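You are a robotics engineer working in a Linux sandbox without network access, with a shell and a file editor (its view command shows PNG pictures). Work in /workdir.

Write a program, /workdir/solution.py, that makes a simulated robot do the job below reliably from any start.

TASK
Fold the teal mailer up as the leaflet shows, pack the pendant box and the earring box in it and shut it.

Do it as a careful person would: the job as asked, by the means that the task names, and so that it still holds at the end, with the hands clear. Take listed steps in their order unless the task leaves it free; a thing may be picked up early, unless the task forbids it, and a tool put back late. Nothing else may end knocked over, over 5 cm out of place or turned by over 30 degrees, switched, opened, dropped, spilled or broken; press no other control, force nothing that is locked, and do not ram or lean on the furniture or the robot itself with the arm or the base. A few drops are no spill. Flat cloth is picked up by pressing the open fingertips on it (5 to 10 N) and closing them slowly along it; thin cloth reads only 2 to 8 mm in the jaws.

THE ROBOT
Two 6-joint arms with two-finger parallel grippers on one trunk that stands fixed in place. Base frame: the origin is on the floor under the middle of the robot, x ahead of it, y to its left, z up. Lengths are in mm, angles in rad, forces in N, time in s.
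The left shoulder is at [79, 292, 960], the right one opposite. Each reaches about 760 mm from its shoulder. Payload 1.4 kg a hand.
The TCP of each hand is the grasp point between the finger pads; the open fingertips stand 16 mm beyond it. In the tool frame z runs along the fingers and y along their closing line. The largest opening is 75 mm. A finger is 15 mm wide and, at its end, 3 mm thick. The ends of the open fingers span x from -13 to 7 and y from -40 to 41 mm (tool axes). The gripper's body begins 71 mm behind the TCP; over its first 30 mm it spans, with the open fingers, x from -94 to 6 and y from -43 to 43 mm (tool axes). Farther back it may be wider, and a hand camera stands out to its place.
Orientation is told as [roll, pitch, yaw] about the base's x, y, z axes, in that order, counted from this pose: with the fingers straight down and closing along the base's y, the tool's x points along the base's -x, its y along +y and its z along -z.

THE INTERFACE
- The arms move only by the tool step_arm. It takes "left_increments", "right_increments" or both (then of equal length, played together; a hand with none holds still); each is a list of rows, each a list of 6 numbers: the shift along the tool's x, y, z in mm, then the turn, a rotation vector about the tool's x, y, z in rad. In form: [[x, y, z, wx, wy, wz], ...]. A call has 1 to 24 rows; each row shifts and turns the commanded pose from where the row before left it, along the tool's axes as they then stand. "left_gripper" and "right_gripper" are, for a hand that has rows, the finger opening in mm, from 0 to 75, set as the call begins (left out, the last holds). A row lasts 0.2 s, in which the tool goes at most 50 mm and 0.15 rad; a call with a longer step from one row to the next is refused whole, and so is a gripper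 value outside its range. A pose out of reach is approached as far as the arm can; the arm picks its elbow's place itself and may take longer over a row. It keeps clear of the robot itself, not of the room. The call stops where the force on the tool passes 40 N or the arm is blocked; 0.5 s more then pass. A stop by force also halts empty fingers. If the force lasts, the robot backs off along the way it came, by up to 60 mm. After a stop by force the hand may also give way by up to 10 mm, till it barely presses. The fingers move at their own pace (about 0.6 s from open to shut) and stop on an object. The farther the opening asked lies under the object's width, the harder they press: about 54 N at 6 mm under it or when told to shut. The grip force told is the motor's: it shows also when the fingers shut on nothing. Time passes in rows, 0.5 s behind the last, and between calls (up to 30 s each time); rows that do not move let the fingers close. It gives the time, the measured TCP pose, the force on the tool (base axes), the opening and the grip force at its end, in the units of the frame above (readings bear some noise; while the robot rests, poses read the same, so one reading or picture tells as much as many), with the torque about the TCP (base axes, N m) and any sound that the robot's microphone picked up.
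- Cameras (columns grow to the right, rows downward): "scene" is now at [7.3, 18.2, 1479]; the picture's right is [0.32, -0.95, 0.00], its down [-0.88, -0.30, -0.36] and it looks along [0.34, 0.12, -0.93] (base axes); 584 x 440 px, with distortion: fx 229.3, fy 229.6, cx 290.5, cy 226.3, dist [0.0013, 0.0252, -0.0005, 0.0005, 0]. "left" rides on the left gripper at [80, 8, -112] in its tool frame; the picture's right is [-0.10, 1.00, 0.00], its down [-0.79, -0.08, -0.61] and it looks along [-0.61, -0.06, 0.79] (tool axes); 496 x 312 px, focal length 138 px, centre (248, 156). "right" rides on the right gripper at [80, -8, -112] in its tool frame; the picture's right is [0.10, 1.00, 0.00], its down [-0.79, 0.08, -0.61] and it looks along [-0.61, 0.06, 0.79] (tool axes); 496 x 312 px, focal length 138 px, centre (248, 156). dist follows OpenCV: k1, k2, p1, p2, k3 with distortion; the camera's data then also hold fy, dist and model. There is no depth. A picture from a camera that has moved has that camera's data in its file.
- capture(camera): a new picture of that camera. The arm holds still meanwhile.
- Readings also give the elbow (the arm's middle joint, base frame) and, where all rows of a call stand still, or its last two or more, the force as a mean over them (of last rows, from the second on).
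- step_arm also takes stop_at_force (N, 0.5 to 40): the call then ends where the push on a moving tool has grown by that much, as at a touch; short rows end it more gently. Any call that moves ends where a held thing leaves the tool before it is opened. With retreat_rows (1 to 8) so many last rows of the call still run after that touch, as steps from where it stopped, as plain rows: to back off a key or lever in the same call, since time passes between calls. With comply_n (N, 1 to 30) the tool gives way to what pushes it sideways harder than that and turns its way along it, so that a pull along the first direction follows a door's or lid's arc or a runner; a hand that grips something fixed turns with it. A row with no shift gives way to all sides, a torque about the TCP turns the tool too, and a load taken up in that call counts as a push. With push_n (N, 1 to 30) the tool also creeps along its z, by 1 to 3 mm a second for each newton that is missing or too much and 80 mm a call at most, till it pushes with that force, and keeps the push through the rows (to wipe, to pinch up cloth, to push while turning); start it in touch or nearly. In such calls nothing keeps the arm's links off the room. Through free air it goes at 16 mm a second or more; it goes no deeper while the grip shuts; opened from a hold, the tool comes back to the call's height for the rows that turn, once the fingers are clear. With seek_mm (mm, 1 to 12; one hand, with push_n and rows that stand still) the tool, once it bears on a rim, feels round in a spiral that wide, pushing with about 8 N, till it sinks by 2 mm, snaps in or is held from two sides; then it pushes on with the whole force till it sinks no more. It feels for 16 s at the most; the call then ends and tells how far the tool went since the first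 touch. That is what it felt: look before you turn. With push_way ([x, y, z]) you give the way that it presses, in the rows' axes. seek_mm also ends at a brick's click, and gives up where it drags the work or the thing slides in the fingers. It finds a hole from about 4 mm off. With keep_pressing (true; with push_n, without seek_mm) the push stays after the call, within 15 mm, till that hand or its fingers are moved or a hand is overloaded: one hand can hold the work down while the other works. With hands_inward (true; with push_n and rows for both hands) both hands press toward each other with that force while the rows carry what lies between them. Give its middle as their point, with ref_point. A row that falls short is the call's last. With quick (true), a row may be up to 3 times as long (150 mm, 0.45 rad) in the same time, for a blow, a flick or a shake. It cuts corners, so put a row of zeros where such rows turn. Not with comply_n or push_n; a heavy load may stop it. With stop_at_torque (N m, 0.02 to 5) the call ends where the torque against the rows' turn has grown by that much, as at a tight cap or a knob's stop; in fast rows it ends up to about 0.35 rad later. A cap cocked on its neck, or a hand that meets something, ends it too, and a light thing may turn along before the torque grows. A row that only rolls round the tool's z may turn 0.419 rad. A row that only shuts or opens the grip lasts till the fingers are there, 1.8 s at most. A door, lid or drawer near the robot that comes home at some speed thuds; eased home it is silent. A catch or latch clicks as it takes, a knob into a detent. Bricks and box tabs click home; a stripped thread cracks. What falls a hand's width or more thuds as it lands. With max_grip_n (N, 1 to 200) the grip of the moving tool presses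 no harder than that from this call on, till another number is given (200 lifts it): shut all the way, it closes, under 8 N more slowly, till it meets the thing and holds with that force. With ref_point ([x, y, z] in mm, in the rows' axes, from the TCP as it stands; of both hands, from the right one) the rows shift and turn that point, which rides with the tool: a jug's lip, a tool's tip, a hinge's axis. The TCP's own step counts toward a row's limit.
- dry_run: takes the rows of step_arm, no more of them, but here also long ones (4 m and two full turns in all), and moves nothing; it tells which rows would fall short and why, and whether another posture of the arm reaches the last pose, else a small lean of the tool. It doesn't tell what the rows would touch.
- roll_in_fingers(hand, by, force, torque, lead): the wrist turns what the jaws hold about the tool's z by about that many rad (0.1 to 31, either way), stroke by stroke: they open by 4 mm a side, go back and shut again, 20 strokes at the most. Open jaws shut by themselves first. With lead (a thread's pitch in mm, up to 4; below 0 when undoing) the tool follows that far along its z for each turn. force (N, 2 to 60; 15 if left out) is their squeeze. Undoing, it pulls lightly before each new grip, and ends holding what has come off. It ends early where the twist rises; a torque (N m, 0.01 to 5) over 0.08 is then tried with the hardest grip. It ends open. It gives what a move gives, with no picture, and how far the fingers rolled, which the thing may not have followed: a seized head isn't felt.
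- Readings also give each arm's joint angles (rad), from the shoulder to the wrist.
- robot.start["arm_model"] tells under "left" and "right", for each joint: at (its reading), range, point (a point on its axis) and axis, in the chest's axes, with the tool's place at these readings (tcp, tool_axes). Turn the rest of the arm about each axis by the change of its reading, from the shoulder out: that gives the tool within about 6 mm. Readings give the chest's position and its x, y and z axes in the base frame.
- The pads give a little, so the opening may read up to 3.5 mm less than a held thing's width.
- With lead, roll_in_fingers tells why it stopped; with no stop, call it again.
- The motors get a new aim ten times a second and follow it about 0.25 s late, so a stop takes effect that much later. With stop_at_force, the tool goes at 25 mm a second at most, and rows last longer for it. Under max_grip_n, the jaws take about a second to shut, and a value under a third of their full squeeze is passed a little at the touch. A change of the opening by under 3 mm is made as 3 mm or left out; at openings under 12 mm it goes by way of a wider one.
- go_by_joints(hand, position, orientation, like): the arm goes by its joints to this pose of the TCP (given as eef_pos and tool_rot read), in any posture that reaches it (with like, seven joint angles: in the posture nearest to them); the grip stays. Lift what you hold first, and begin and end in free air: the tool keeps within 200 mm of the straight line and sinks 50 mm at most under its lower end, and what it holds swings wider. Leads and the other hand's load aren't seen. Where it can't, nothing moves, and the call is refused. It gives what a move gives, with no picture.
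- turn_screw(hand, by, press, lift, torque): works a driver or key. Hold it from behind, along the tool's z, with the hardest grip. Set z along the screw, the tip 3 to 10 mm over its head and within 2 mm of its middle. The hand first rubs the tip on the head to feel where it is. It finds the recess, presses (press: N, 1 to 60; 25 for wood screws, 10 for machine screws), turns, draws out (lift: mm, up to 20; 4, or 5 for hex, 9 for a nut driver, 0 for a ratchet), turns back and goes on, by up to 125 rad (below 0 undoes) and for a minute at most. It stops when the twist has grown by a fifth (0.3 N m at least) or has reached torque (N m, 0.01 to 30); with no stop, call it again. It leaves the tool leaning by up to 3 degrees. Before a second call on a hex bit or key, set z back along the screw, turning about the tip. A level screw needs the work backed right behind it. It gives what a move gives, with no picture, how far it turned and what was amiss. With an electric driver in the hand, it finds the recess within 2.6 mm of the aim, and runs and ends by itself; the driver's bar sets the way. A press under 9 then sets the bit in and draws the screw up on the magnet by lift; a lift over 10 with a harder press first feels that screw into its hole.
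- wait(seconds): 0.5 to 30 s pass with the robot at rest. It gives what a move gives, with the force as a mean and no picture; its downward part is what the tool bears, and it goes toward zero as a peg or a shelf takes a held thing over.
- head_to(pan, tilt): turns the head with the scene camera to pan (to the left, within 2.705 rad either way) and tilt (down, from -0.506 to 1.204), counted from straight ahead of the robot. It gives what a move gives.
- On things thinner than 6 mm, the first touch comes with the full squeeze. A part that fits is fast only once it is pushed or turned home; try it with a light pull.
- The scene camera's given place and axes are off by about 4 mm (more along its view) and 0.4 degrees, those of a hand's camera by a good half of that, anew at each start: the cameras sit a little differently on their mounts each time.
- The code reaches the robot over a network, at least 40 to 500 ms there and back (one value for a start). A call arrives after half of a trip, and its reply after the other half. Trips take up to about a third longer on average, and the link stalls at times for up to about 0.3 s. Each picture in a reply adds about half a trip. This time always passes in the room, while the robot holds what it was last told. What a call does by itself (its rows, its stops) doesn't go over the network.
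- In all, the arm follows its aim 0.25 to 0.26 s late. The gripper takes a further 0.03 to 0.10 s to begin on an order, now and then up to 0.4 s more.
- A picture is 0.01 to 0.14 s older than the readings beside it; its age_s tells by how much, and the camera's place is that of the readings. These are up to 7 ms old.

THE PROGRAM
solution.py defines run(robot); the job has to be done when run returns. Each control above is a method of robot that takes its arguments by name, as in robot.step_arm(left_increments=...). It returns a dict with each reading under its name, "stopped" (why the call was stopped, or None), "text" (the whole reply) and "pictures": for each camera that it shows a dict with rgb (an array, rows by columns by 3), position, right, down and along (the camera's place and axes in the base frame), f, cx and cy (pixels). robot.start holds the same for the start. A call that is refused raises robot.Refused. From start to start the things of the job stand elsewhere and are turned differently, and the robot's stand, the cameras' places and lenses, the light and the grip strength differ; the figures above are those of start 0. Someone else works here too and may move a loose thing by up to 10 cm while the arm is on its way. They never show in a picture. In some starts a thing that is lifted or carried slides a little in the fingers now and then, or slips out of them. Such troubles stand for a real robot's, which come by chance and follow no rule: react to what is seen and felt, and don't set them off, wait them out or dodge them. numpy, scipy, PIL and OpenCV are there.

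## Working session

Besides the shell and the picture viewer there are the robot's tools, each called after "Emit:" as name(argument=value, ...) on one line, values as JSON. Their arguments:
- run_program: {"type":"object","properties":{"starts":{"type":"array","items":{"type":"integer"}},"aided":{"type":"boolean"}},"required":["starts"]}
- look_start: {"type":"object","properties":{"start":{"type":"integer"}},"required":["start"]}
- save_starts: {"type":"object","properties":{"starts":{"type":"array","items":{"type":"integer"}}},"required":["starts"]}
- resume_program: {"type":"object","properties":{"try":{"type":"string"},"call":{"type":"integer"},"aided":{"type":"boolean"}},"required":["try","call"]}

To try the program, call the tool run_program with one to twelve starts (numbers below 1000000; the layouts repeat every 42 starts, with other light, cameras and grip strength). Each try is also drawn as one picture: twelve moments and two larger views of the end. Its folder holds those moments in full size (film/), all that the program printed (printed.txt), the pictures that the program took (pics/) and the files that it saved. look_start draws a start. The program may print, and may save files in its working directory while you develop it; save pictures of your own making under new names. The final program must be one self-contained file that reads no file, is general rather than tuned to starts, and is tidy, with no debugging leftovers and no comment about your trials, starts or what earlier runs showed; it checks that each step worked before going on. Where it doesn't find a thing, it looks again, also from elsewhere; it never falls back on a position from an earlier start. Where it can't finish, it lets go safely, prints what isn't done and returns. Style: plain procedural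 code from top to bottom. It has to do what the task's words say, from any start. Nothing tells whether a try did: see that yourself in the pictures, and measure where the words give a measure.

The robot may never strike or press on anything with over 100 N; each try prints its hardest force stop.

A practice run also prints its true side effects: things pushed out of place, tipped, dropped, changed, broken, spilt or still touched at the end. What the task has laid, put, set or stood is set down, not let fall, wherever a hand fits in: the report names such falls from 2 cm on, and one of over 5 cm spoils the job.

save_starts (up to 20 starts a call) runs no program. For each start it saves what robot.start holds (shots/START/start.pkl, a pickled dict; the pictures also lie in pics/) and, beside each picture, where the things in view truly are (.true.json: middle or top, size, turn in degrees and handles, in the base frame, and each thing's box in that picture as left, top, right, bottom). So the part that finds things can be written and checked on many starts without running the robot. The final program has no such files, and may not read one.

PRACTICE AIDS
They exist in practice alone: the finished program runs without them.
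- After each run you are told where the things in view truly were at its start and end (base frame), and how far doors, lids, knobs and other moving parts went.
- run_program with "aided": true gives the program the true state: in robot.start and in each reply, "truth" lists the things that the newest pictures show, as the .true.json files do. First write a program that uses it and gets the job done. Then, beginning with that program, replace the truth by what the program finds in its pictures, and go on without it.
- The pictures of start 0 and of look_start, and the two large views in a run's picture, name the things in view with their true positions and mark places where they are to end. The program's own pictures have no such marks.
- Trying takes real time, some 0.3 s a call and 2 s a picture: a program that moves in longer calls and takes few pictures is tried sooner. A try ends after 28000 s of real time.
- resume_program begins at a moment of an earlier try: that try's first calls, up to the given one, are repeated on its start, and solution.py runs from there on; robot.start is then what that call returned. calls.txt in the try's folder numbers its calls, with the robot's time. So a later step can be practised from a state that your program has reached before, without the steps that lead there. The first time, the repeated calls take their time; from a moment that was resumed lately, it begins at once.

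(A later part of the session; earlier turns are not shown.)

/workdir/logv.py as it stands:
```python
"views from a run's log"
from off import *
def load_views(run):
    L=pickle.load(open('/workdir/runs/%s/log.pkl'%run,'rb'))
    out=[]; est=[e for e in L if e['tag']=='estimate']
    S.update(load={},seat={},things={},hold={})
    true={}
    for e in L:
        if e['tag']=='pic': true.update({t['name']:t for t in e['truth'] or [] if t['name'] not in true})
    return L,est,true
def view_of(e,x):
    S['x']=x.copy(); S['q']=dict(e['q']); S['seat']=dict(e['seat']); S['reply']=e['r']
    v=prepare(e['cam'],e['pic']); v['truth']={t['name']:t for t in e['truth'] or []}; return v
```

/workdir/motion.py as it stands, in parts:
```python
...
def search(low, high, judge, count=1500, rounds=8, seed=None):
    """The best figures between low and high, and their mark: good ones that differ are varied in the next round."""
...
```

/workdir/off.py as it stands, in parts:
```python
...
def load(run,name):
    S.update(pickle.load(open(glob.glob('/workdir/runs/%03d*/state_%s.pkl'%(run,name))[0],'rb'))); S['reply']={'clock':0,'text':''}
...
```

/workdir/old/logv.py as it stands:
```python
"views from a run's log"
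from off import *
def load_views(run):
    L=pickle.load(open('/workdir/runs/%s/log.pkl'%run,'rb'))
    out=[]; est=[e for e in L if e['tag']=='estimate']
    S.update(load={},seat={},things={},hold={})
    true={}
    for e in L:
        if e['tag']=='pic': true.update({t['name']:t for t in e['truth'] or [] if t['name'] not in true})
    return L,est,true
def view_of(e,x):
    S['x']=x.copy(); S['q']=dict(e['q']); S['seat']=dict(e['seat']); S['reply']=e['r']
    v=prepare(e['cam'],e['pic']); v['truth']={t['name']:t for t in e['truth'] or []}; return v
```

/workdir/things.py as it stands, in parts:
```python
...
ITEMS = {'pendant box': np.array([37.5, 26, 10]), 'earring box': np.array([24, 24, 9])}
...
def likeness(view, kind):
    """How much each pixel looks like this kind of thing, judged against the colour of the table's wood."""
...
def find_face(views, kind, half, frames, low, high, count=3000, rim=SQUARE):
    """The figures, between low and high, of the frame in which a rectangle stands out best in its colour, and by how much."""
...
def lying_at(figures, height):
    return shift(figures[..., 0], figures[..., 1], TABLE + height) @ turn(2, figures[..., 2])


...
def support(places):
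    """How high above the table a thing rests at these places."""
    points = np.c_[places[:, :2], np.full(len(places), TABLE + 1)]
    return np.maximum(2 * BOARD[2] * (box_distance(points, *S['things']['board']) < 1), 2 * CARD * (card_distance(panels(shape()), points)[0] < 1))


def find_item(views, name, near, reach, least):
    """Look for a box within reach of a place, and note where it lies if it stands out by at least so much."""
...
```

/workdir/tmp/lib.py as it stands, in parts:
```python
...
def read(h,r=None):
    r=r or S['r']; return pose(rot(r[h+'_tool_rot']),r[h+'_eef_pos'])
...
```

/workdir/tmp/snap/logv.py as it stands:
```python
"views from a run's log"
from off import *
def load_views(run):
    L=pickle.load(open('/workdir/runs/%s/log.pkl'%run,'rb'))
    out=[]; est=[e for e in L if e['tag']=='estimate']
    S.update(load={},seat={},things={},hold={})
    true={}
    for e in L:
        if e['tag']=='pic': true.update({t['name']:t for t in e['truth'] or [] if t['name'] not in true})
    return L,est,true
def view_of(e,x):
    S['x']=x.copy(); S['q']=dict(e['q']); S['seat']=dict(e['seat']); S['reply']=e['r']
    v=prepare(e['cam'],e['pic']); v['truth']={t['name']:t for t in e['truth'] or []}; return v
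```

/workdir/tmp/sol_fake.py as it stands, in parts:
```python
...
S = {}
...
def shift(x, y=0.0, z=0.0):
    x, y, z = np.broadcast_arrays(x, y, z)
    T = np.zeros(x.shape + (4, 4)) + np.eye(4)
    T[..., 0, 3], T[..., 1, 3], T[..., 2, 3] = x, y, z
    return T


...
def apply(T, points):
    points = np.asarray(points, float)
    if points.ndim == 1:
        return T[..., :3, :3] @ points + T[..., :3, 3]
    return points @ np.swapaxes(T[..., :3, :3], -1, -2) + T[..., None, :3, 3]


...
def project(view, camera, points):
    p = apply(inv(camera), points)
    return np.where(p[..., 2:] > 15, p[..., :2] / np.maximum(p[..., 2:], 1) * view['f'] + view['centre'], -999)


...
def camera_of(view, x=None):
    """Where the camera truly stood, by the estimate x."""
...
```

```bash
cd /workdir && python3 - <<'E'
import glob,re
for f in sorted(glob.glob('runs/08[456]_start*/out.txt')):
    o=[]
    for l in open(f):
        m=re.search(r'^ *([\d.]+) +look (\d+)/(\d+)',l)
        if m and int(m[2])<0.47*int(m[3]):
            off=re.search(r'off \[(.*?)\]',l); o.append('%d:%s/%s%s%s'%(float(m[1]),m[2],m[3],'(%s)'%' '.join('%.0f'%float(v) for v in off[1].split()) if off else '','W' if 'WRONG' in l else ''))
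    print(f[5:-8],' '.join(o)[:230])
E
cat rp.py | head -40; grep -n "capture" runs/086_start181/calls.txt | sed -n '/^6[01]/p' | head; ls runs/086_start181/pics | tail -400 | grep "^6[01].*png" | tr '\n' ' '
```

```text
084_start101 
084_start107 
084_start109 
084_start111 1267:105/268(6 1 -4)W
084_start116 
084_start121 
084_start123 
084_start85 
084_start86 
084_start92 
084_start95 1185:109/264W
084_start98 
085_start126 1063:122/281(-3 4 -0)
085_start127 
085_start128 2093:0/10(39 -28 8)W
085_start131 
085_start134 
085_start140 
085_start151 
085_start153 
085_start156 
085_start158 
085_start163 
085_start166 
086_start169 
086_start172 872:34/133(-20 -15 -4)W 1683:100/245(-8 -6 -1)W 1865:86/319(13 -9 -9)W
086_start177 
086_start181 
086_start187 1362:31/81(-4 -13 -1)W 1425:63/152(-4 -7 -2)W 1442:59/150(1 -8 -0)W 1459:20/54(-30 14 6)W
086_start192 1386:31/79(-6 4 -1)W 1403:85/184(-1 2 -1)W 1478:29/93(-5 11 -3)W 1612:34/123W
086_start193 
086_start195 
086_start198 
086_start200 515:45/177(-32 25 1)W
086_start201 
086_start206 
"replay the estimates of logged runs with the present estimator: rp.py run... (env A,B: clock range)"
import sys, time
from logv import *
def groups(run):
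    L=pickle.load(open('/workdir/runs/%s/log.pkl'%run,'rb')); out=[]; true={}
    for k,e in enumerate(L):
        if e['tag']=='pic': true.update({t['name'][12:]:t for t in e['truth'] or [] if t['name'].startswith('teal')})
        if e['tag']=='estimate':
            g=[L[k-1]]; j=k-2
            while j>=0 and L[j]['tag']=='pic' and L[j]['r']['clock']==g[0]['r']['clock'] and L[j]['cam'] not in [p['cam'] for p in g] and (g[0]['cam']!='left'): g.insert(0,L[j]); j-=1
            out.append((g,e,dict(true),{t['name'][12:] for p in g for t in p['truth'] or []}))
    return out
def setup(run):
    f=sorted(glob.glob('/workdir/runs/%s/state_*.pkl'%run),key=lambda s:int(s.split('_')[-1][:-4]))[1]
    st=pickle.load(open(f,'rb')); S.update(load={},seat={},hold={},things=st['things'],edge=st['edge'],opening=st['opening'])
def true_x(true,x):
    x=x.copy()
    for n in NAMES[1:]:
        if n in true: x[SLOT[n]]=true[n]['now']
    return x
if __name__=='__main__':
  A,B=float(os.environ.get('A',0)),float(os.environ.get('B',1e9)); OLD=os.environ.get('OLD')
  for run in sys.argv[1:]:
    G=groups(run); setup(run); t0=time.time(); errs=[]; told={}; text=[]; x=None; last=None; saved=[]
    for k,(g,e,true,fresh_) in enumerate(G):
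        clock=g[0]['r']['clock']
        if k<3 or clock<A:
            x,P,last=e['x'].copy(),e['P'],e['x']; x=true_x(true,x) if k>=2 else x
            if k<3: x[3:22]=0
            continue
        if clock>B: break
        prior=g[0]['x']; changed=np.abs(prior-last)>1e-6; x=np.where(changed,prior,x); last=e['x']
        other_=e.get('otherwise')
        if changed[SLOT['lid']] and changed[SLOT['tuck flap']]: other_={'lid':50,'tuck flap':50}
        for s in HANDS:
            if changed[SLOT[s+' outer wall']] and changed[SLOT[s+' inner wall']] and true[s+' wall top']['now']<70: other_=dict(zip(family(s+' outer wall'),(51,53,55)))
        if OLD: x=e['x']
        else:
            views=[view_of(p,x) for p in g]; S['P']=P; saved.append((clock,x.copy(),P.copy()))
            estimate(views,e['loose'],other_); x,P=S['x'].copy(),S['P']
601:601 999.2 s capture
602:602 999.3 s capture
604:604 1001.0 s capture
605:605 1001.1 s capture
606:606 1001.2 s capture
609:609 1008.9 s capture
610:610 1009.0 s capture
611:611 1009.1 s capture
613:613 1016.3 s capture
614:614 1016.5 s capture
603_right.png 609_right.png 611_right.png 613_right.png 617_left.png 618_right.png 619_scene.png 
```

```bash
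cd /workdir && sed -n 1,133p dev.py | sed -n 50,133p; ls runs/086_start181/pics | wc -l; ls runs/086_start181/pics | tail -3; sed -n 598,612p runs/086_start181/calls.txt | cut -c1-100
```

```text
    if 'teal mailer ' + name not in S['fresh']: S['robot'].capture(camera=other(hand))
    c = tell and changes()
    if c: print('         peek', c)
    S['fresh'] = {}
class Counted:
    def __init__(s, r): s.r = r
    def __getattr__(s, k):
        v = getattr(s.r, k)
        if k in ('start', 'Refused'): return v
        def call(**a):
            S['calls'] += 1
            r = v(**a)
            if FAKE: return r
            with open('texts.txt', 'a') as f: print('##', S['calls'], k, {n: len(x) if 'increm' in n else x for n, x in a.items()}, '\n' + r['text'], file=f)
            for l in r['text'].split('\n'):
                if any(w in l.lower() for w in ('click', 'sound', 'thud')): debug('SOUND', l)
            if k == 'capture':
                new = {t['name']: t for t in r.get('truth') or []}; S['true'].update(new); S['fresh'].update(new)
                S['log'].append(dict(tag='pic', cam=a['camera'], pic=r['pictures'][a['camera']], truth=r.get('truth'), q=dict(S['q']), x=S['x'].copy(), seat=dict(S['seat']), r={k: v for k, v in S['reply'].items() if k != 'pictures'}))
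            return r
        return call
def item_truth(name):
    t = S['fresh'].get(name)
    return t and (t['centre'], t['yaw'], t['tilt'])
if FAKE:
    def look(*loose, by=None, otherwise=None): pass
    def survey():
        m = S['true']['teal mailer']; S['x'][:3] = *m['centre'][:2], m['yaw']; true_things(); S['surveyed'] = True
        import pickle; S['edge'], wall = pickle.load(open('/workdir/rooms.pkl', 'rb'))[int(FAKE) % 42]; S['things'].update(wall)
    def spotted(views, name, near, reach): return True
    def find_board(*a): pass
    def pictures(*a): return []
begin0, stage0, run0 = begin, stage, run
def begin(robot):
    if not FAKE: sys.stdout = open('out.txt', 'w', buffering=1)
    if 'STATE' in globals(): return resume(robot)
    begin0(Counted(robot))
    S.update(calls=0, log=[], told={}, fresh={}, passed=set())
    S['true'] = {t['name']: t for t in robot.start.get('truth') or []}
def checkpoint(name=''):
    "the state, to be embedded for resume_program"
    state = {k: v for k, v in S.items() if k not in ('robot', 'log')}
    state['reply'] = {k: v for k, v in S['reply'].items() if k not in ('pictures', 'truth')}
    if not FAKE: pickle.dump(state, open('state_%d.pkl' % S['calls'], 'wb'))
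    debug('==', S['calls'], name)
DEPTH, COUNT, LIMIT = [0], {}, 2050
def stage(what, done, step, tries, enough=None):
    def marked():
        checkpoint(what)
        if S['reply']['clock'] > LIMIT and 'clear' not in what: raise Unfinished('finish in time')
        step()
    top = DEPTH[0] == 0
    if top:
        COUNT[what] = COUNT.get(what, 0) + 1
        key = what + (str(COUNT[what]) if COUNT[what] > 1 else '')
        if key in S['passed'] or what == 'flatten the left lid wing' and 'flatten the lid wing' in S['passed']: return
    DEPTH[0] += 1
    try: stage0(what, done, marked, tries, enough)
    finally: DEPTH[0] -= 1
    if top: S['passed'].add(key)
def resume(robot):
    import base64
    def fits(entry):
        st = robot.start
        if 'left_eef_pos' in st: return abs(st['clock'] - entry[0])
        return min(abs(p['f'] - entry[1][n][0]) + abs(p['cx'] - entry[1][n][1]) + abs(p['cy'] - entry[1][n][2]) for n, p in st['pictures'].items())
    entry = STATE[0] if FAKE or len(STATE) == 1 else min(STATE, key=fits)
    S.update(pickle.loads(base64.b64decode(entry[2])), robot=Counted(robot), log=[])
    print('resumed at', S['calls'], S['reply']['clock'], list(robot.start)[:4])
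    if 'latched' not in S:
        S['latched'] = {side for side in HANDS if 'roll the %s wall' % side in S['passed']}
        S['passed'].discard('fold the left lid wing2')
        if 'roll the left wall' in S['passed']: S['passed'].add('fold the left lid wing')
    if FAKE:
        robot.G = globals(); robot.T = {h: forward(h, S['sent'][h]) for h in HANDS}; robot.w = dict(S['opening']); note(robot.reply())
    elif 'left_eef_pos' in robot.start: note(robot.start)
def run(robot):
    t = time.time()
    try: run0(robot)
    except Exception:
        import traceback; traceback.print_exc(file=sys.stdout)
    if S['true'] and not FAKE: S['told'] = {}; look()
    debug('END real %d cpu %d' % (time.time() - t, time.process_time()))
    if not FAKE: pickle.dump(S['log'], open('log.pkl', 'wb'))
624
858_right.png
859_scene.json
859_scene.png
598 993.0 s capture
599 993.1 s capture
600 999.1 s step_arm
601 999.2 s capture
602 999.3 s capture
603 1000.9 s step_arm
604 1001.0 s capture
605 1001.1 s capture
606 1001.2 s capture
607 1005.4 s step_arm
608 1008.8 s step_arm
609 1008.9 s capture
610 1009.0 s capture
611 1009.1 s capture
612 1016.2 s step_arm
```

```bash
cd /workdir && export OMP_NUM_THREADS=1 OPENBLAS_NUM_THREADS=1 && cat logv.py | head -40; cat > tmp/r1.py <<'E'
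import sys; sys.path.insert(0,'/workdir')
from rp import *
import cv2
L=pickle.load(open('/workdir/runs/086_start181/log.pkl','rb'))
st=pickle.load(open('/workdir/runs/086_start181/state_599.pkl','rb')); S.update(st)
ims=[]
for t0 in (999.1,1082.7):
    g=[e for e in L if e['tag']=='pic' and abs(e['r']['clock']-t0)<0.15][:2]
    views=[view_of(p,g[0]['x']) for p in g]; S['things']=dict(st['things'])
    near=st['things']['pendant box'][0][:2,3]
    for reach in (20,130):
        m=find_item(views,'pendant box',near,reach,0.1); print(t0,[p['cam'] for p in g],reach,round(m,2),S['things']['pendant box'][0][:3,3].round())
    ims.append(np.hstack([cv2.resize(g[0]['pic']['rgb'],None,fx=1.4,fy=1.4),cv2.resize(np.dstack([np.clip(255*likeness(views[0],'pendant box')*views[0]['open'],0,255).astype(np.uint8)]*3),None,fx=1.4,fy=1.4)]))
cv2.imwrite('/workdir/tmp/a.png',np.vstack(ims)[...,::-1])
E
python3 tmp/r1.py
```

```text
"views from a run's log"
from off import *
def load_views(run):
    L=pickle.load(open('/workdir/runs/%s/log.pkl'%run,'rb'))
    out=[]; est=[e for e in L if e['tag']=='estimate']
    S.update(load={},seat={},things={},hold={})
    true={}
    for e in L:
        if e['tag']=='pic': true.update({t['name']:t for t in e['truth'] or [] if t['name'] not in true})
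    return L,est,true
def view_of(e,x):
    S['x']=x.copy(); S['q']=dict(e['q']); S['seat']=dict(e['seat']); S['reply']=e['r']
    v=prepare(e['cam'],e['pic']); v['truth']={t['name']:t for t in e['truth'] or []}; return v
999.1 ['right', 'scene'] 20 0.33 [ 738. -124.  752.]
999.1 ['right', 'scene'] 130 0.38 [ 801. -122.  747.]
1082.7 ['right', 'scene'] 20 0.23 [ 741. -126.  752.]
1082.7 ['right', 'scene'] 130 0.4 [ 820. -120.  748.]
```

```bash
cd /workdir && grep -n "" runs/086_start187/out.txt | sed -n '/fold the left lid wing/,$p' | sed -n '/^2[5-9][0-9]\|^3/p' | cut -c1-170 | grep -v "plan .* work\|shutting" | head -36; grep -n "" runs/086_start200/out.txt | sed -n '/ 515\./,+6p' | cut -c1-170; grep -n "" runs/086_start195/out.txt | sed -n '/fold the right lid wing/,/shut the lid/p' | cut -c1-100 | grep -v "plan .* work" | head -20;  grep -n "" runs/086_start195/out.txt | sed -n '/fold the right lid wing/,/shut the lid/p' | grep "plan .* work" | awk '{printf "%s/%s ", $(NF-2), $NF}'
```

```text
30: 212.7 == 131 fold the front wall
31: 212.7 plan lever front wall 12.5
32: 235.9 lever left fw to59 level 0.9 slant 1.1 risen -0.5 [-2.  -2.4 -0. ] [67.6 11.7 66.3  4.4 65.4  0. ]
33: 238.5   look 110/123 fw 20  
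34: 238.5 == 149 fold the front wall
37: 275.3 pin left (-60 22 2|y96 l30>94) [1.9, -0.3, 24.5] dz -2.4 roll 0.8
38: 284.9 push right (59 -113 8|y168 l44>-30) (59 -66 50|y-163 l46>-45) (59 -6 24|y-176 l46>-58)
39: 295.9    stamp 0.0 -6.9 (59 -21 26|y-171 l45>-54) [-11.5, -7.3, 11.7]
256:1235.5 slide [435.  50. -89.] [432.7  51.5 -76.1] -99
257:1235.5 haul left 14.7
258:1279.0 clamp left (-66 -50 36|y0 l1>-83) [2.4, -2.8, 5.6] 2.5 33.1
259:1281.1   look 77/107 at 442,55,742,-89 t1 off [-4.8 -3.2  1.2] 
261:1304.8 clamp right (33 -49 45|y-180 l43>-3) [-1.7, -2.8, 1.5] 2.7 33.3
262:1313.7   look 42/53 at 444,55,742,-90 t1 off [ 0.  -6.8  0.7] 
263:1313.7 fork left [-0.  65.9 66.5 28.6 52.9] (-53 55 193|y180 l66>-180) (-53 42 182|y146 l75>-162)
264:1329.8    got (-51 56 160|y116 l88>-158) (-53 61 159|y117 l89>-156) [-4.5, 0.6, 2.1] 2.5 21.2
265:         peek fw 88 bw 86 l -9 tf 99 at 449,54,742,-91 t0
266:1335.6   look 131/216 bw 90 l 2 tf 49 llw -3  WRONG l 10(2) tf 58(49) llw -8(-3)
267:1335.6 == 741 fold the left lid wing
269:1346.9   look 87/140  off [ 3.  -3.3 -1.4] WRONG l 11(1) tf 57(49) llw -8(-3)
270:1355.2 clamp right (55 -54 35|y-179 l18>-16) [-0.6, -2.2, -1.0] 2.5 33.5
271:1362.1   look 31/81 at 454,53,745,-92 t4 off [ -4.2 -13.2  -0.7] WRONG l 11(1) tf 57(49)
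272:1362.1 push left (-115 57 104|y-170 l47>168) (-102 12 95|y-172 l42>-165) (-49 32 107|y-179 l59>-166)
273:1371.8    got (-118 55 102|y-170 l48>168)(-102 6 94|y-171 l43>-167)(-50 35 105|y-179 l58>-164) [-3.7, 0.2, 0.5]
274:         peek l -2 llw 164
275:1377.0   look 110/206 llw 92 at 454,51,745,-92 t3 off [-0.2 -5.2  0.7] WRONG l 10(-1) llw 96(92)
276:1377.0 == 767 fold the right lid wing
289:1377.0 slide [435.  15. -79.] [444.4  30.4 -85.2] -99
290:1377.0 haul right 9.1
291:1417.4   look 79/145 l -1 at 453,51,741,-92 t0 off [ 3.7 -2.5 -1.7] WRONG l 11(-1) tf 57(49)
292:1423.9 clamp right (49 -54 35|y-178 l30>-11) [-0.4, -0.4, 1.4] 2.7 33.6
293:1425.6   look 63/152 at 435,15,746,-79 t5 off [-3.6 -6.8 -2.4] WRONG fw 83(89) l 10(-0) tf 57(49) llw 96(92)
295:1442.9   look 59/150 at 434,14,741,-78 t0 off [ 1.3 -8.5 -0.2] WRONG l 9(-0) tf 57(49) llw 96(92)
296:1451.4 clamp left (-29 -55 36|y-1 l19>-156) [-0.3, 1.1, 1.8] 2.5 33.3
297:1459.2   look 20/54 at 438,14,747,-78 t6 off [-29.7  14.1   6.5] WRONG l 9(-0) tf 57(49) llw 96(92)
298:While trying to fold the right lid wing: the mailer has been moved.
86: 515.9   look 45/177 bw 100 lbe -21 llw 16 rbe -21 at 331,71,741,-37 t0 off [-32.1  24.8   0.7] WRONG bw 111(100) lbe -1(-21) llw 21(16) rbe 1(-21)
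87: 535.2   look 180/297 fw 80 bw 90 at 319,60,741,-31 t0 off [-4.4  0.9 -0.1] WRONG fw 94(80) bw 102(90) rfe -19(-41) rbe 0(-21)
88: 535.2 == 272 flatten the left lid wing
89: 535.2 plan left left lid wing work 8 pin 4
90: 535.2 plan left left lid wing work -2 pin 2
91: 535.2 plan left left lid wing work 8 pin 1
92: 535.2 plan left left lid wing work 8 pin 3
279:1436.4 == 827 fold the right lid wing
295:While trying to fold the right lid wing: the hands cannot get at the right lid wing.
296:1471.5   look 232/295 at 457,70,741,-83 t0  WRONG fw 98(89)
297:1484.4   look 174/255   WRONG fw 99(89)
298:1484.4 == 839 fold the right lid wing
314:While trying to fold the right lid wing: the hands cannot get at the right lid wing.
315:1518.6   look 164/227   WRONG fw 99(89)
316:1524.8   look 230/352   WRONG fw 99(89)
317:1524.8 == 849 fold the right lid wing
333:While trying to fold the right lid wing: the hands cannot get at the right lid wing.
334:1558.9   look 215/322   WRONG fw 99(89)
335:1569.1 == 860 fold the right lid wing
338:1594.6 clamp left (-42 -49 44|y-1 l45>-179) [1.4, 1.4, 2.3] 2.7 33.8
339:1602.3   look 106/135 at 461,71,742,-82 t0  
340:1602.3 push right (114 68 100|y60 l86>-4) (100 25 106|y49 l78>-15) (50 48 110|y15 l72>-39)
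341:1610.7    got (115 69 98|y59 l86>-4)(100 24 104|y50 l78>-14)(50 48 107|y15 l72>-39) [0.3, -0.9, 
342:         peek bw 88 l -10 rlw 157 at 460,73,742,-81 t1
343:1616.4   look 228/271 bw 89 l -6 rlw 87 at 464,75,742,-81 t1  
344:1616.4 == 882 shut the lid
10/-21 11/-23 10/-22 10/-21 -84/-30 -87/-27 -79/-30 8/-25 -95/-21 -80/-31 -85/-21 -69/-22 10/-22 11/-22 10/-21 8/-21 11/-22 11/-22 10/-22 -70/-31 -95/-32 -91/-36 10/-24 8/-22 -76/-37 11/-22 -59/-30 8/-21 11/-24 11/-22 9/-22 10/-22 10/-24 11/-21 -73/-31 -79/-29 -80/-33 7/-24 10/-22 -81/-37 11/-22 -102/-29 9/-22 11/-22 10/-22 -64/7 8/7 
```

View /workdir/tmp/a.png

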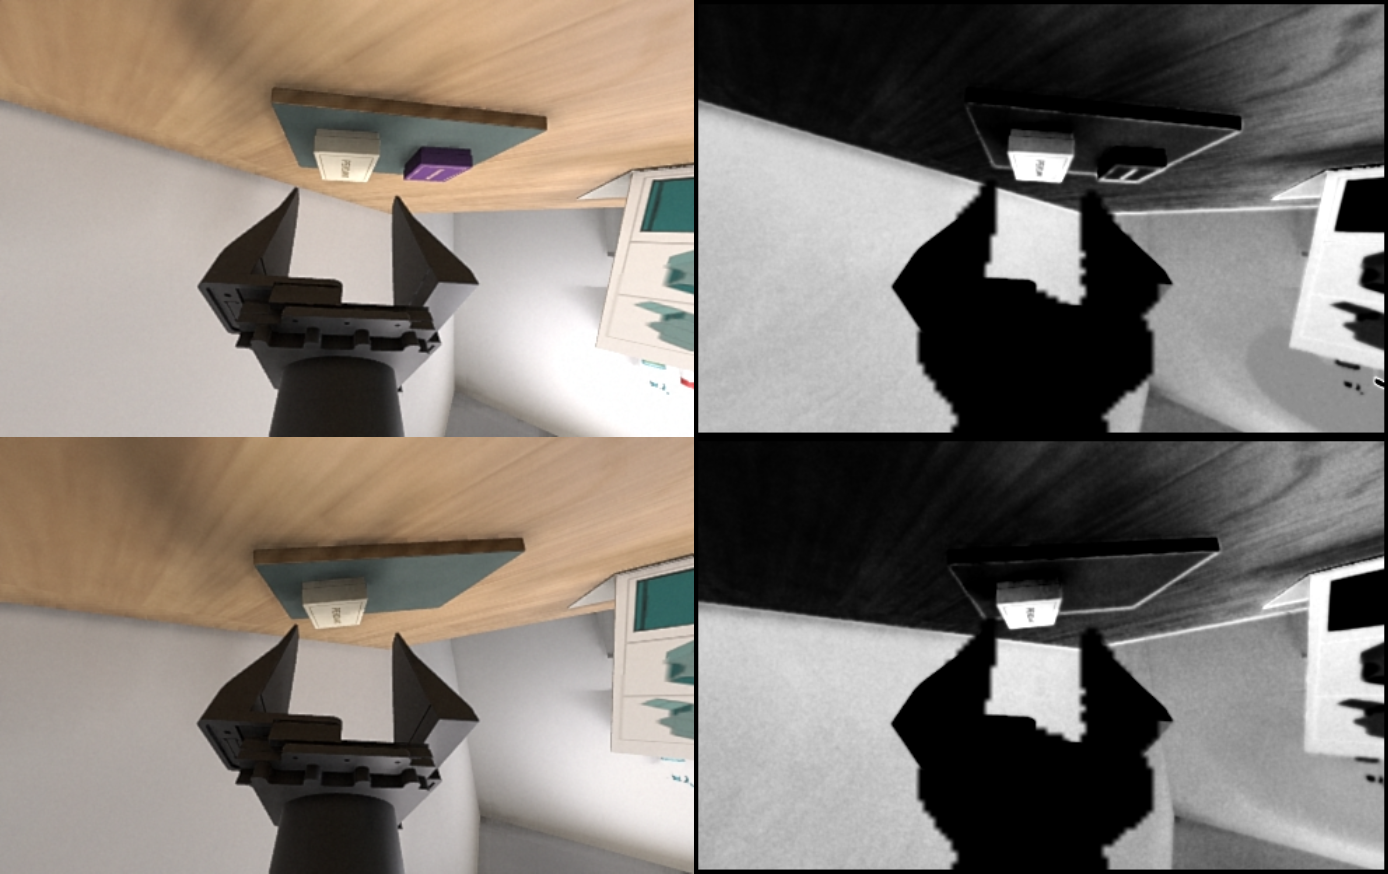

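```bash
cd /workdir && export OMP_NUM_THREADS=1 OPENBLAS_NUM_THREADS=1 && cat > tmp/r2.py <<'E'
import sys; sys.path.insert(0,'/workdir')
from rp import *
import re
def fi(views,name,near,reach,lo,hi):
    half=ITEMS[name]
    tops=lambda f: lying_at(f,support(f)+2*half[2]+f[:,3])
    place,mark=find_face(views,name,half,tops,[*(near-reach),-100,lo],[*(near+reach),100,hi],int(500+reach**2/8))
    return '%.2f %s'%(mark,(tops(place[None])[0]@shift(0,0,-half[2]))[:3,3].round().astype(int))
for run in sys.argv[1:]:
    d='/workdir/runs/086_start'+run; L=pickle.load(open(d+'/log.pkl','rb')); O=open(d+'/out.txt').read().split('\n'); n=0
    for i,l in enumerate(O):
        if ' == ' in l: call=l.split()[2]
        m=re.match(r' *([\d.]+) grip (\w+ box)',l)
        if m and 'spot' in O[i+1] and n<3:
            n+=1; t0=float(O[i+1].split()[0]); name=m[2]
            st=pickle.load(open(d+'/state_%s.pkl'%call,'rb')); S.update(st)
            g=[e for e in L if e['tag']=='pic' and abs(e['r']['clock']-t0)<0.06][:2]
            views=[view_of(p,g[0]['x']) for p in g]; near=st['things'][name][0][:2,3]
            print(run,name[:3],'was',st['things'][name][0][:3,3].round().astype(int),'log',O[i+1].split('box')[1][:27],'| near',fi(views,name,near,25,-12,8),'| far',fi(views,name,near,130,-12,8),'|',O[i+1].split('(')[1][:20],flush=True)
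E
(timeout 100 python3 tmp/r2.py 181 169 195 201 > tmp/a0.txt 2>&1 & timeout 100 python3 tmp/r2.py 177 187 206 193 > tmp/a1.txt 2>&1; wait); cat tmp/a0.txt tmp/a1.txt; sed -n '/find the boxes/,/tuck flap/p' runs/086_start201/out.txt | cut -c1-150 | head -40
```

```text
181 pen was [ 721 -128  764] log  0.4 [ 798.5 -122.9  747.7] | near 0.37 [ 746 -132  758] | far 0.43 [ 821 -118  741] | [712.0, -126.0, 762.
181 ear was [713 -37 763] log  0.5 [714.5 -42.8 762.4] ([ | near 0.47 [712 -43 763] | far 0.47 [711 -44 764] | [706.0, -36.0, 761.0
181 pen was [ 725 -123  751] log  0.4 [ 821.8 -119.3  747.6] | near 0.30 [ 750 -126  751] | far 0.40 [ 826 -119  747] | [712.0, -126.0, 762.
169 ear was [ 626 -146  763] log  0.4 [ 627.8 -147.9  762. ] | near 0.40 [ 630 -148  760] | far 0.40 [ 627 -148  762] | [627.0, -146.0, 761.
169 pen was [ 676 -262  751] log  0.5 [ 674.5 -259.7  751.5] | near 0.50 [ 672 -257  754] | far 0.49 [ 671 -255  754] | [676.0, -262.0, 750.
195 pen was [ 722 -142  763] log  0.6 [ 719.7 -146.1  763.8] | near 0.56 [ 720 -146  764] | far 0.52 [ 712 -147  766] | [725.0, -145.0, 762.
195 ear was [719 -56 762] log  0.5 [714.8 -55.1 761.8] ([ | near 0.48 [716 -55 762] | far 0.48 [715 -55 762] | [719.0, -55.0, 761.0
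201 ear was [601 -96 763] log  0.5 [602.8 -95.6 763. ] ([ | near 0.45 [603 -96 763] | far 0.45 [601 -99 765] | [602.0, -99.0, 761.0
201 pen was [ 639 -103  763] log  0.6 [639.3 -99.6 762.5] ([ | near 0.59 [638 -99 763] | far 0.58 [ 642 -100  761] | [639.0, -105.0, 762.
177 ear was [641 -71 763] log  0.5 [644.1 -74.9 761.2] ([ | near 0.49 [646 -73 760] | far 0.48 [647 -71 760] | [646.0, -73.0, 761.0
177 pen was [ 580 -138  764] log  0.6 [ 580.9 -137.6  762.4] | near 0.57 [ 578 -136  765] | far 0.55 [ 574 -134  768] | [586.0, -140.0, 762.
177 pen was [ 566 -137  764] log  0.6 [ 566.5 -136.1  762.8] | near 0.56 [ 565 -135  764] | far 0.55 [ 565 -135  764] | [572.0, -138.0, 762.
187 pen was [ 644 -115  763] log  0.6 [ 645.5 -114.5  762.4] | near 0.63 [ 646 -115  762] | far 0.63 [ 646 -114  762] | [647.0, -109.0, 762.
187 ear was [ 721 -155  763] log  0.5 [ 726.8 -158.5  759.3] | near 0.48 [ 727 -158  759] | far 0.47 [ 733 -161  757] | [727.0, -151.0, 761.
206 ear was [ 589 -189  763] log  0.5 [ 588.  -189.4  761.9] | near 0.47 [ 588 -189  762] | far 0.47 [ 589 -188  761] | [589.0, -183.0, 761.
206 pen was [ 660 -145  764] log  0.5 [ 658.3 -142.5  764. ] | near 0.47 [ 663 -146  763] | far 0.45 [ 651 -134  767] | [661.0, -140.0, 762.
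193 ear was [ 580 -146  763] log  0.4 [ 580.  -146.8  762. ] | near 0.44 [ 583 -147  760] | far 0.44 [ 583 -147  760] | [578.0, -147.0, 761.
193 pen was [ 495 -144  764] log  0.6 [ 497.5 -146.1  764. ] | near 0.57 [ 498 -147  764] | far 0.57 [ 498 -148  765] | [494.0, -144.0, 762.
1119.4 == 643 find the boxes
1130.8    spot pendant box 0.6 [654.4 -22.3 763.2] ([653.0, -26.0, 762.0], 148.0, 0)
1139.8    spot earring box 0.5 [601.  -96.1 762.8] ([602.0, -99.0, 761.0], 148.0, 0)
1139.8 == 653 pack the boxes
1139.8 grip earring box 11.1 right [  1.9   0.5 -34.5  -0.1   0. ]
1145.2    spot earring box 0.5 [602.8 -95.6 763. ] ([602.0, -99.0, 761.0], 148.0, 0)
1154.2 pick earring box [  1.9   0.5 -34.5  -0.1   0. ] [ 1.9 -2.1 -1.7] [-3.3, -1.4, 0.9] 46.6 29.8
1156.1 put earring box 11.8 (36 6 13|y88 l34>-103)
1161.3   look 185/203  off [-0.2  3.7 -0.3] 
1168.9    down [-3.4 -1.1 -2. ] [-0.7, 0.0, 3.8] 46.6
1172.5    spot earring box 0.4 [448.3  13.1 749.8] ([447.0, 9.0, 752.0], 103.0, 0)
1172.5 == 674 pack the boxes
1172.5 grip pendant box -34.4 left [  0.2 -14.5 -40.9   4.9  -1. ]
1172.5 drag pendant box 8.4
1188.8    spot pendant box 0.4 [655.8 -17.3 762.7] ([653.0, -26.0, 762.0], 148.0, 0)
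1195.7 drag pendant box (118 195 24|y-146 l57>-40) (119 195 24|y-147 l56>-40) [4.0, 1.6, -0.8]
1201.5    spot pendant box 0.7 [621.  -68.1 763.9] ([622.0, -72.0, 762.0], 149.0, 0)
1201.5 == 686 pack the boxes
1201.5 grip pendant box -21.3 right [  1.7  21.2 -31.1   8.5  -0.3]
1201.5 drag pendant box 5.8
1218.3    spot pendant box 0.1 [621.  -68.1 763.9] ([622.0, -72.0, 762.0], 149.0, 0)
1227.3    spot pendant box 0.7 [621.8 -67.2 762.5] ([622.0, -72.0, 762.0], 149.0, 0)
While trying to pack the boxes: the pendant box was hidden.
1229.9   look 36/56 at 425,39,741,-76 t0  
1239.6 == 703 pack the boxes
1239.6 grip pendant box -21.4 right [  1.7  15.4 -33.6   5.4  -1. ]
1239.6 drag pendant box 6.5
1253.9    spot pendant box 0.2 [621.8 -67.2 762.5] ([622.0, -72.0, 762.0], 149.0, 0)
1260.9    spot pendant box 0.6 [622.  -70.5 763.4] ([622.0, -72.0, 762.0], 149.0, 0)
While trying to pack the boxes: the pendant box was hidden.
1279.1 == 720 pack the boxes
1279.1 grip pendant box -21.6 right [  0.4  14.9 -34.    7.7  -1. ]
1279.1 drag pendant box 7.9
1292.9    spot pendant box 0.1 [622.  -70.5 763.4] ([622.0, -72.0, 762.0], 149.0, 0)
1301.2    spot pendant box 0.6 [621.3 -68.7 763.9] ([622.0, -72.0, 762.0], 149.0, 0)
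While trying to pack the boxes: the pendant box was hidden.
1313.5 == 737 pack the boxes
1313.5 grip pendant box -22.8 right [  1.5  22.  -30.8   8.8  -1. ]
1313.5 drag pendant box 5.5
1326.1    spot pendant box 0.5 [619.2 -66.6 763.2] ([622.0, -72.0, 762.0], 149.0, 0)
```

```bash
cd /workdir && export OMP_NUM_THREADS=1 OPENBLAS_NUM_THREADS=1 && cat > tmp/r3.py <<'E'
import sys; sys.path.insert(0,'/workdir')
from rp import *
import cv2
L=pickle.load(open('/workdir/runs/086_start181/log.pkl','rb'))
st=pickle.load(open('/workdir/runs/086_start181/state_599.pkl','rb')); S.update(st)
g=[e for e in L if e['tag']=='pic' and abs(e['r']['clock']-999.1)<0.15][:2]
views=[view_of(p,g[0]['x']) for p in g]; S['things']=dict(st['things']); v=views[0]; k=6
im=cv2.resize(g[0]['pic']['rgb'],None,fx=k,fy=k,interpolation=cv2.INTER_CUBIC); li=cv2.resize(np.dstack([np.clip(230*likeness(v,'pendant box')*v['open'],0,255).astype(np.uint8)]*3),None,fx=k,fy=k)
def draw(c):
    F,h=S['things']['pendant box']; p=project(v,camera_of(v),apply(F,h*[(1,1,1),(1,-1,1),(-1,-1,1),(-1,1,1)])); print(F[:3,3].round(),np.degrees(np.arctan2(F[1,0],F[0,0])).round())
    for I in (im,li): cv2.polylines(I,[((p+.5)*k).astype(np.int32)],True,c,1)
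draw((255,0,0)); near=st['things']['pendant box'][0][:2,3]
print(find_item(views,'pendant box',near,8,0)); draw((0,200,0)); print(find_item(views,'pendant box',near,130,0)); draw((0,0,255)); print(camera_of(v)[:3,3], v['colour'][115,245],v['colour'][100,245],v['colour'][160,245])
cv2.imwrite('/workdir/tmp/a.png',np.hstack([im[70*k:170*k,195*k:300*k],li[70*k:170*k,195*k:300*k]])[...,::-1])
E
python3 tmp/r3.py
```

```text
[ 721. -128.  764.] 5.0
0.23450766330406328
[ 729. -124.  752.] -85.0
0.38065639296051146
[ 801. -122.  747.] 100.0
[ 537.2 -156.2  838.7] [203.4 190.1 166.8] [103.8  96.8  83.4] [209.1 198.1 190.5]
```

View /workdir/tmp/a.png

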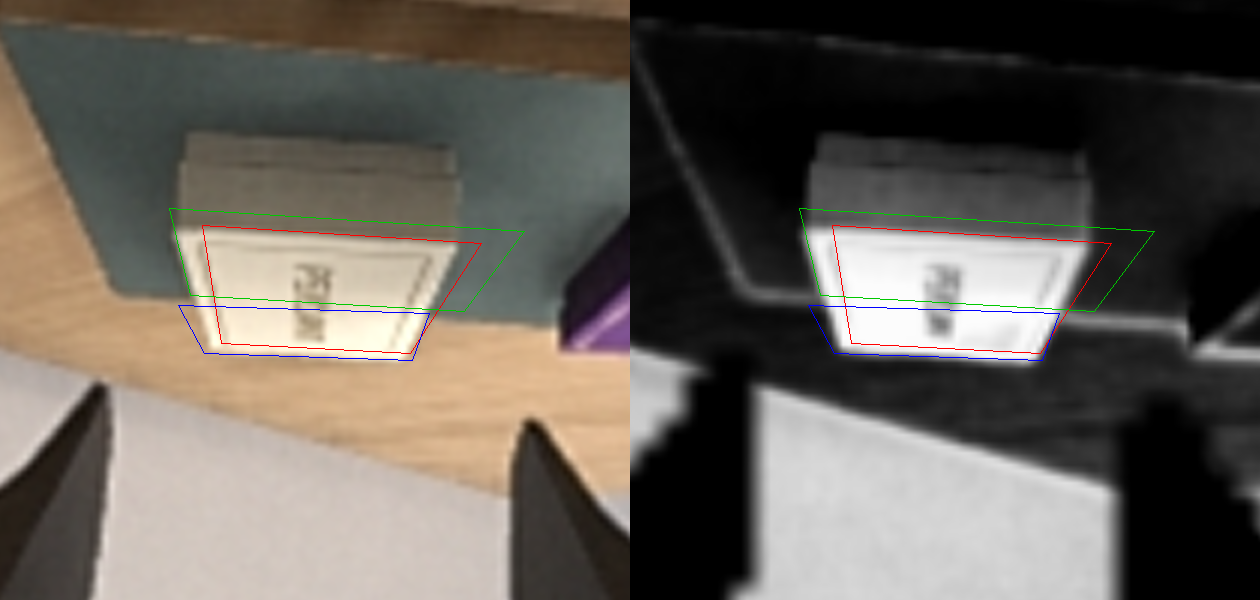

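```bash
cd /workdir && export OMP_NUM_THREADS=1 OPENBLAS_NUM_THREADS=1 && python3 - <<'E'
import pickle,glob,numpy as np,re
for d in sorted(glob.glob('runs/08[56]_start*')):
    st=[(int(l.split()[2]),l) for l in open(d+'/out.txt') if ' == ' in l]
    ks=[n for n,l in st if 'find the boxes' in l or 'pack the boxes' in l][:3]; o=[]
    for k in ks:
        s=pickle.load(open(d+'/state_%d.pkl'%k,'rb')); F=s['things']['board'][0]; o.append('(%.0f %.0f y%.0f)'%(*F[:2,3],np.degrees(np.arctan2(F[1,0],F[0,0]))%180))
    if ks:
        t=s['true'].get('order board'); print(d[5:],*o,t and (t['centre'][:2],t['yaw']%180))
E
```

```text
085_start126 (588 -180 y64) (584 -179 y65) (584 -179 y65) ([589.0, -181.0], 64.0)
085_start128 (413 -241 y85) (415 -238 y85) (415 -238 y85) ([417.0, -240.0], 83.0)
085_start131 (499 -210 y148) (517 -231 y140) (517 -231 y140) ([515.0, -222.0], 139.0)
085_start134 (588 -18 y81) (589 -21 y81) (589 -21 y81) ([595.0, -17.0], 81.0)
085_start140 (594 -187 y125) (586 -190 y125) (586 -190 y125) ([592.0, -192.0], 125.0)
085_start151 (534 -149 y87) (534 -147 y87) (534 -147 y87) ([534.0, -147.0], 86.0)
085_start153 (719 -100 y4) (722 -105 y1) (722 -105 y1) ([722.0, -100.0], 4.0)
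085_start163 (598 -44 y117) (594 -58 y125) (594 -58 y125) ([600.0, -60.0], 125.0)
085_start166 (569 -130 y128) (568 -129 y128) (568 -129 y128) ([573.0, -127.0], 128.0)
086_start169 (673 -151 y89) (671 -148 y89) (671 -148 y89) ([672.0, -148.0], 88.0)
086_start177 (617 -98 y138) (613 -105 y140) (613 -105 y140) ([616.0, -106.0], 138.0)
086_start181 (750 -44 y95) (712 -4 y7) (712 -4 y7) ([709.0, -81.0], 4.0)
086_start187 (686 -133 y63) (683 -136 y63) (683 -136 y63) ([687.0, -130.0], 62.0)
086_start192 (640 -78 y32) (642 -77 y32) (642 -77 y32) ([642.0, -81.0], 31.0)
086_start193 (535 -144 y86) (537 -145 y86) (537 -145 y86) ([533.0, -144.0], 86.0)
086_start195 (758 -54 y96) (723 -101 y4) (723 -101 y4) ([722.0, -100.0], 4.0)
086_start198 (534 -67 y89) (526 -67 y92) (526 -67 y92) ([533.0, -69.0], 90.0)
086_start200 (569 -120 y56) (559 -125 y56) (559 -125 y56) ([570.0, -123.0], 55.0)
086_start201 (626 -60 y145) (627 -57 y145) (627 -57 y145) ([628.0, -62.0], 145.0)
086_start206 (625 -166 y121) (623 -167 y121) (623 -167 y121) ([622.0, -162.0], 121.0)
```

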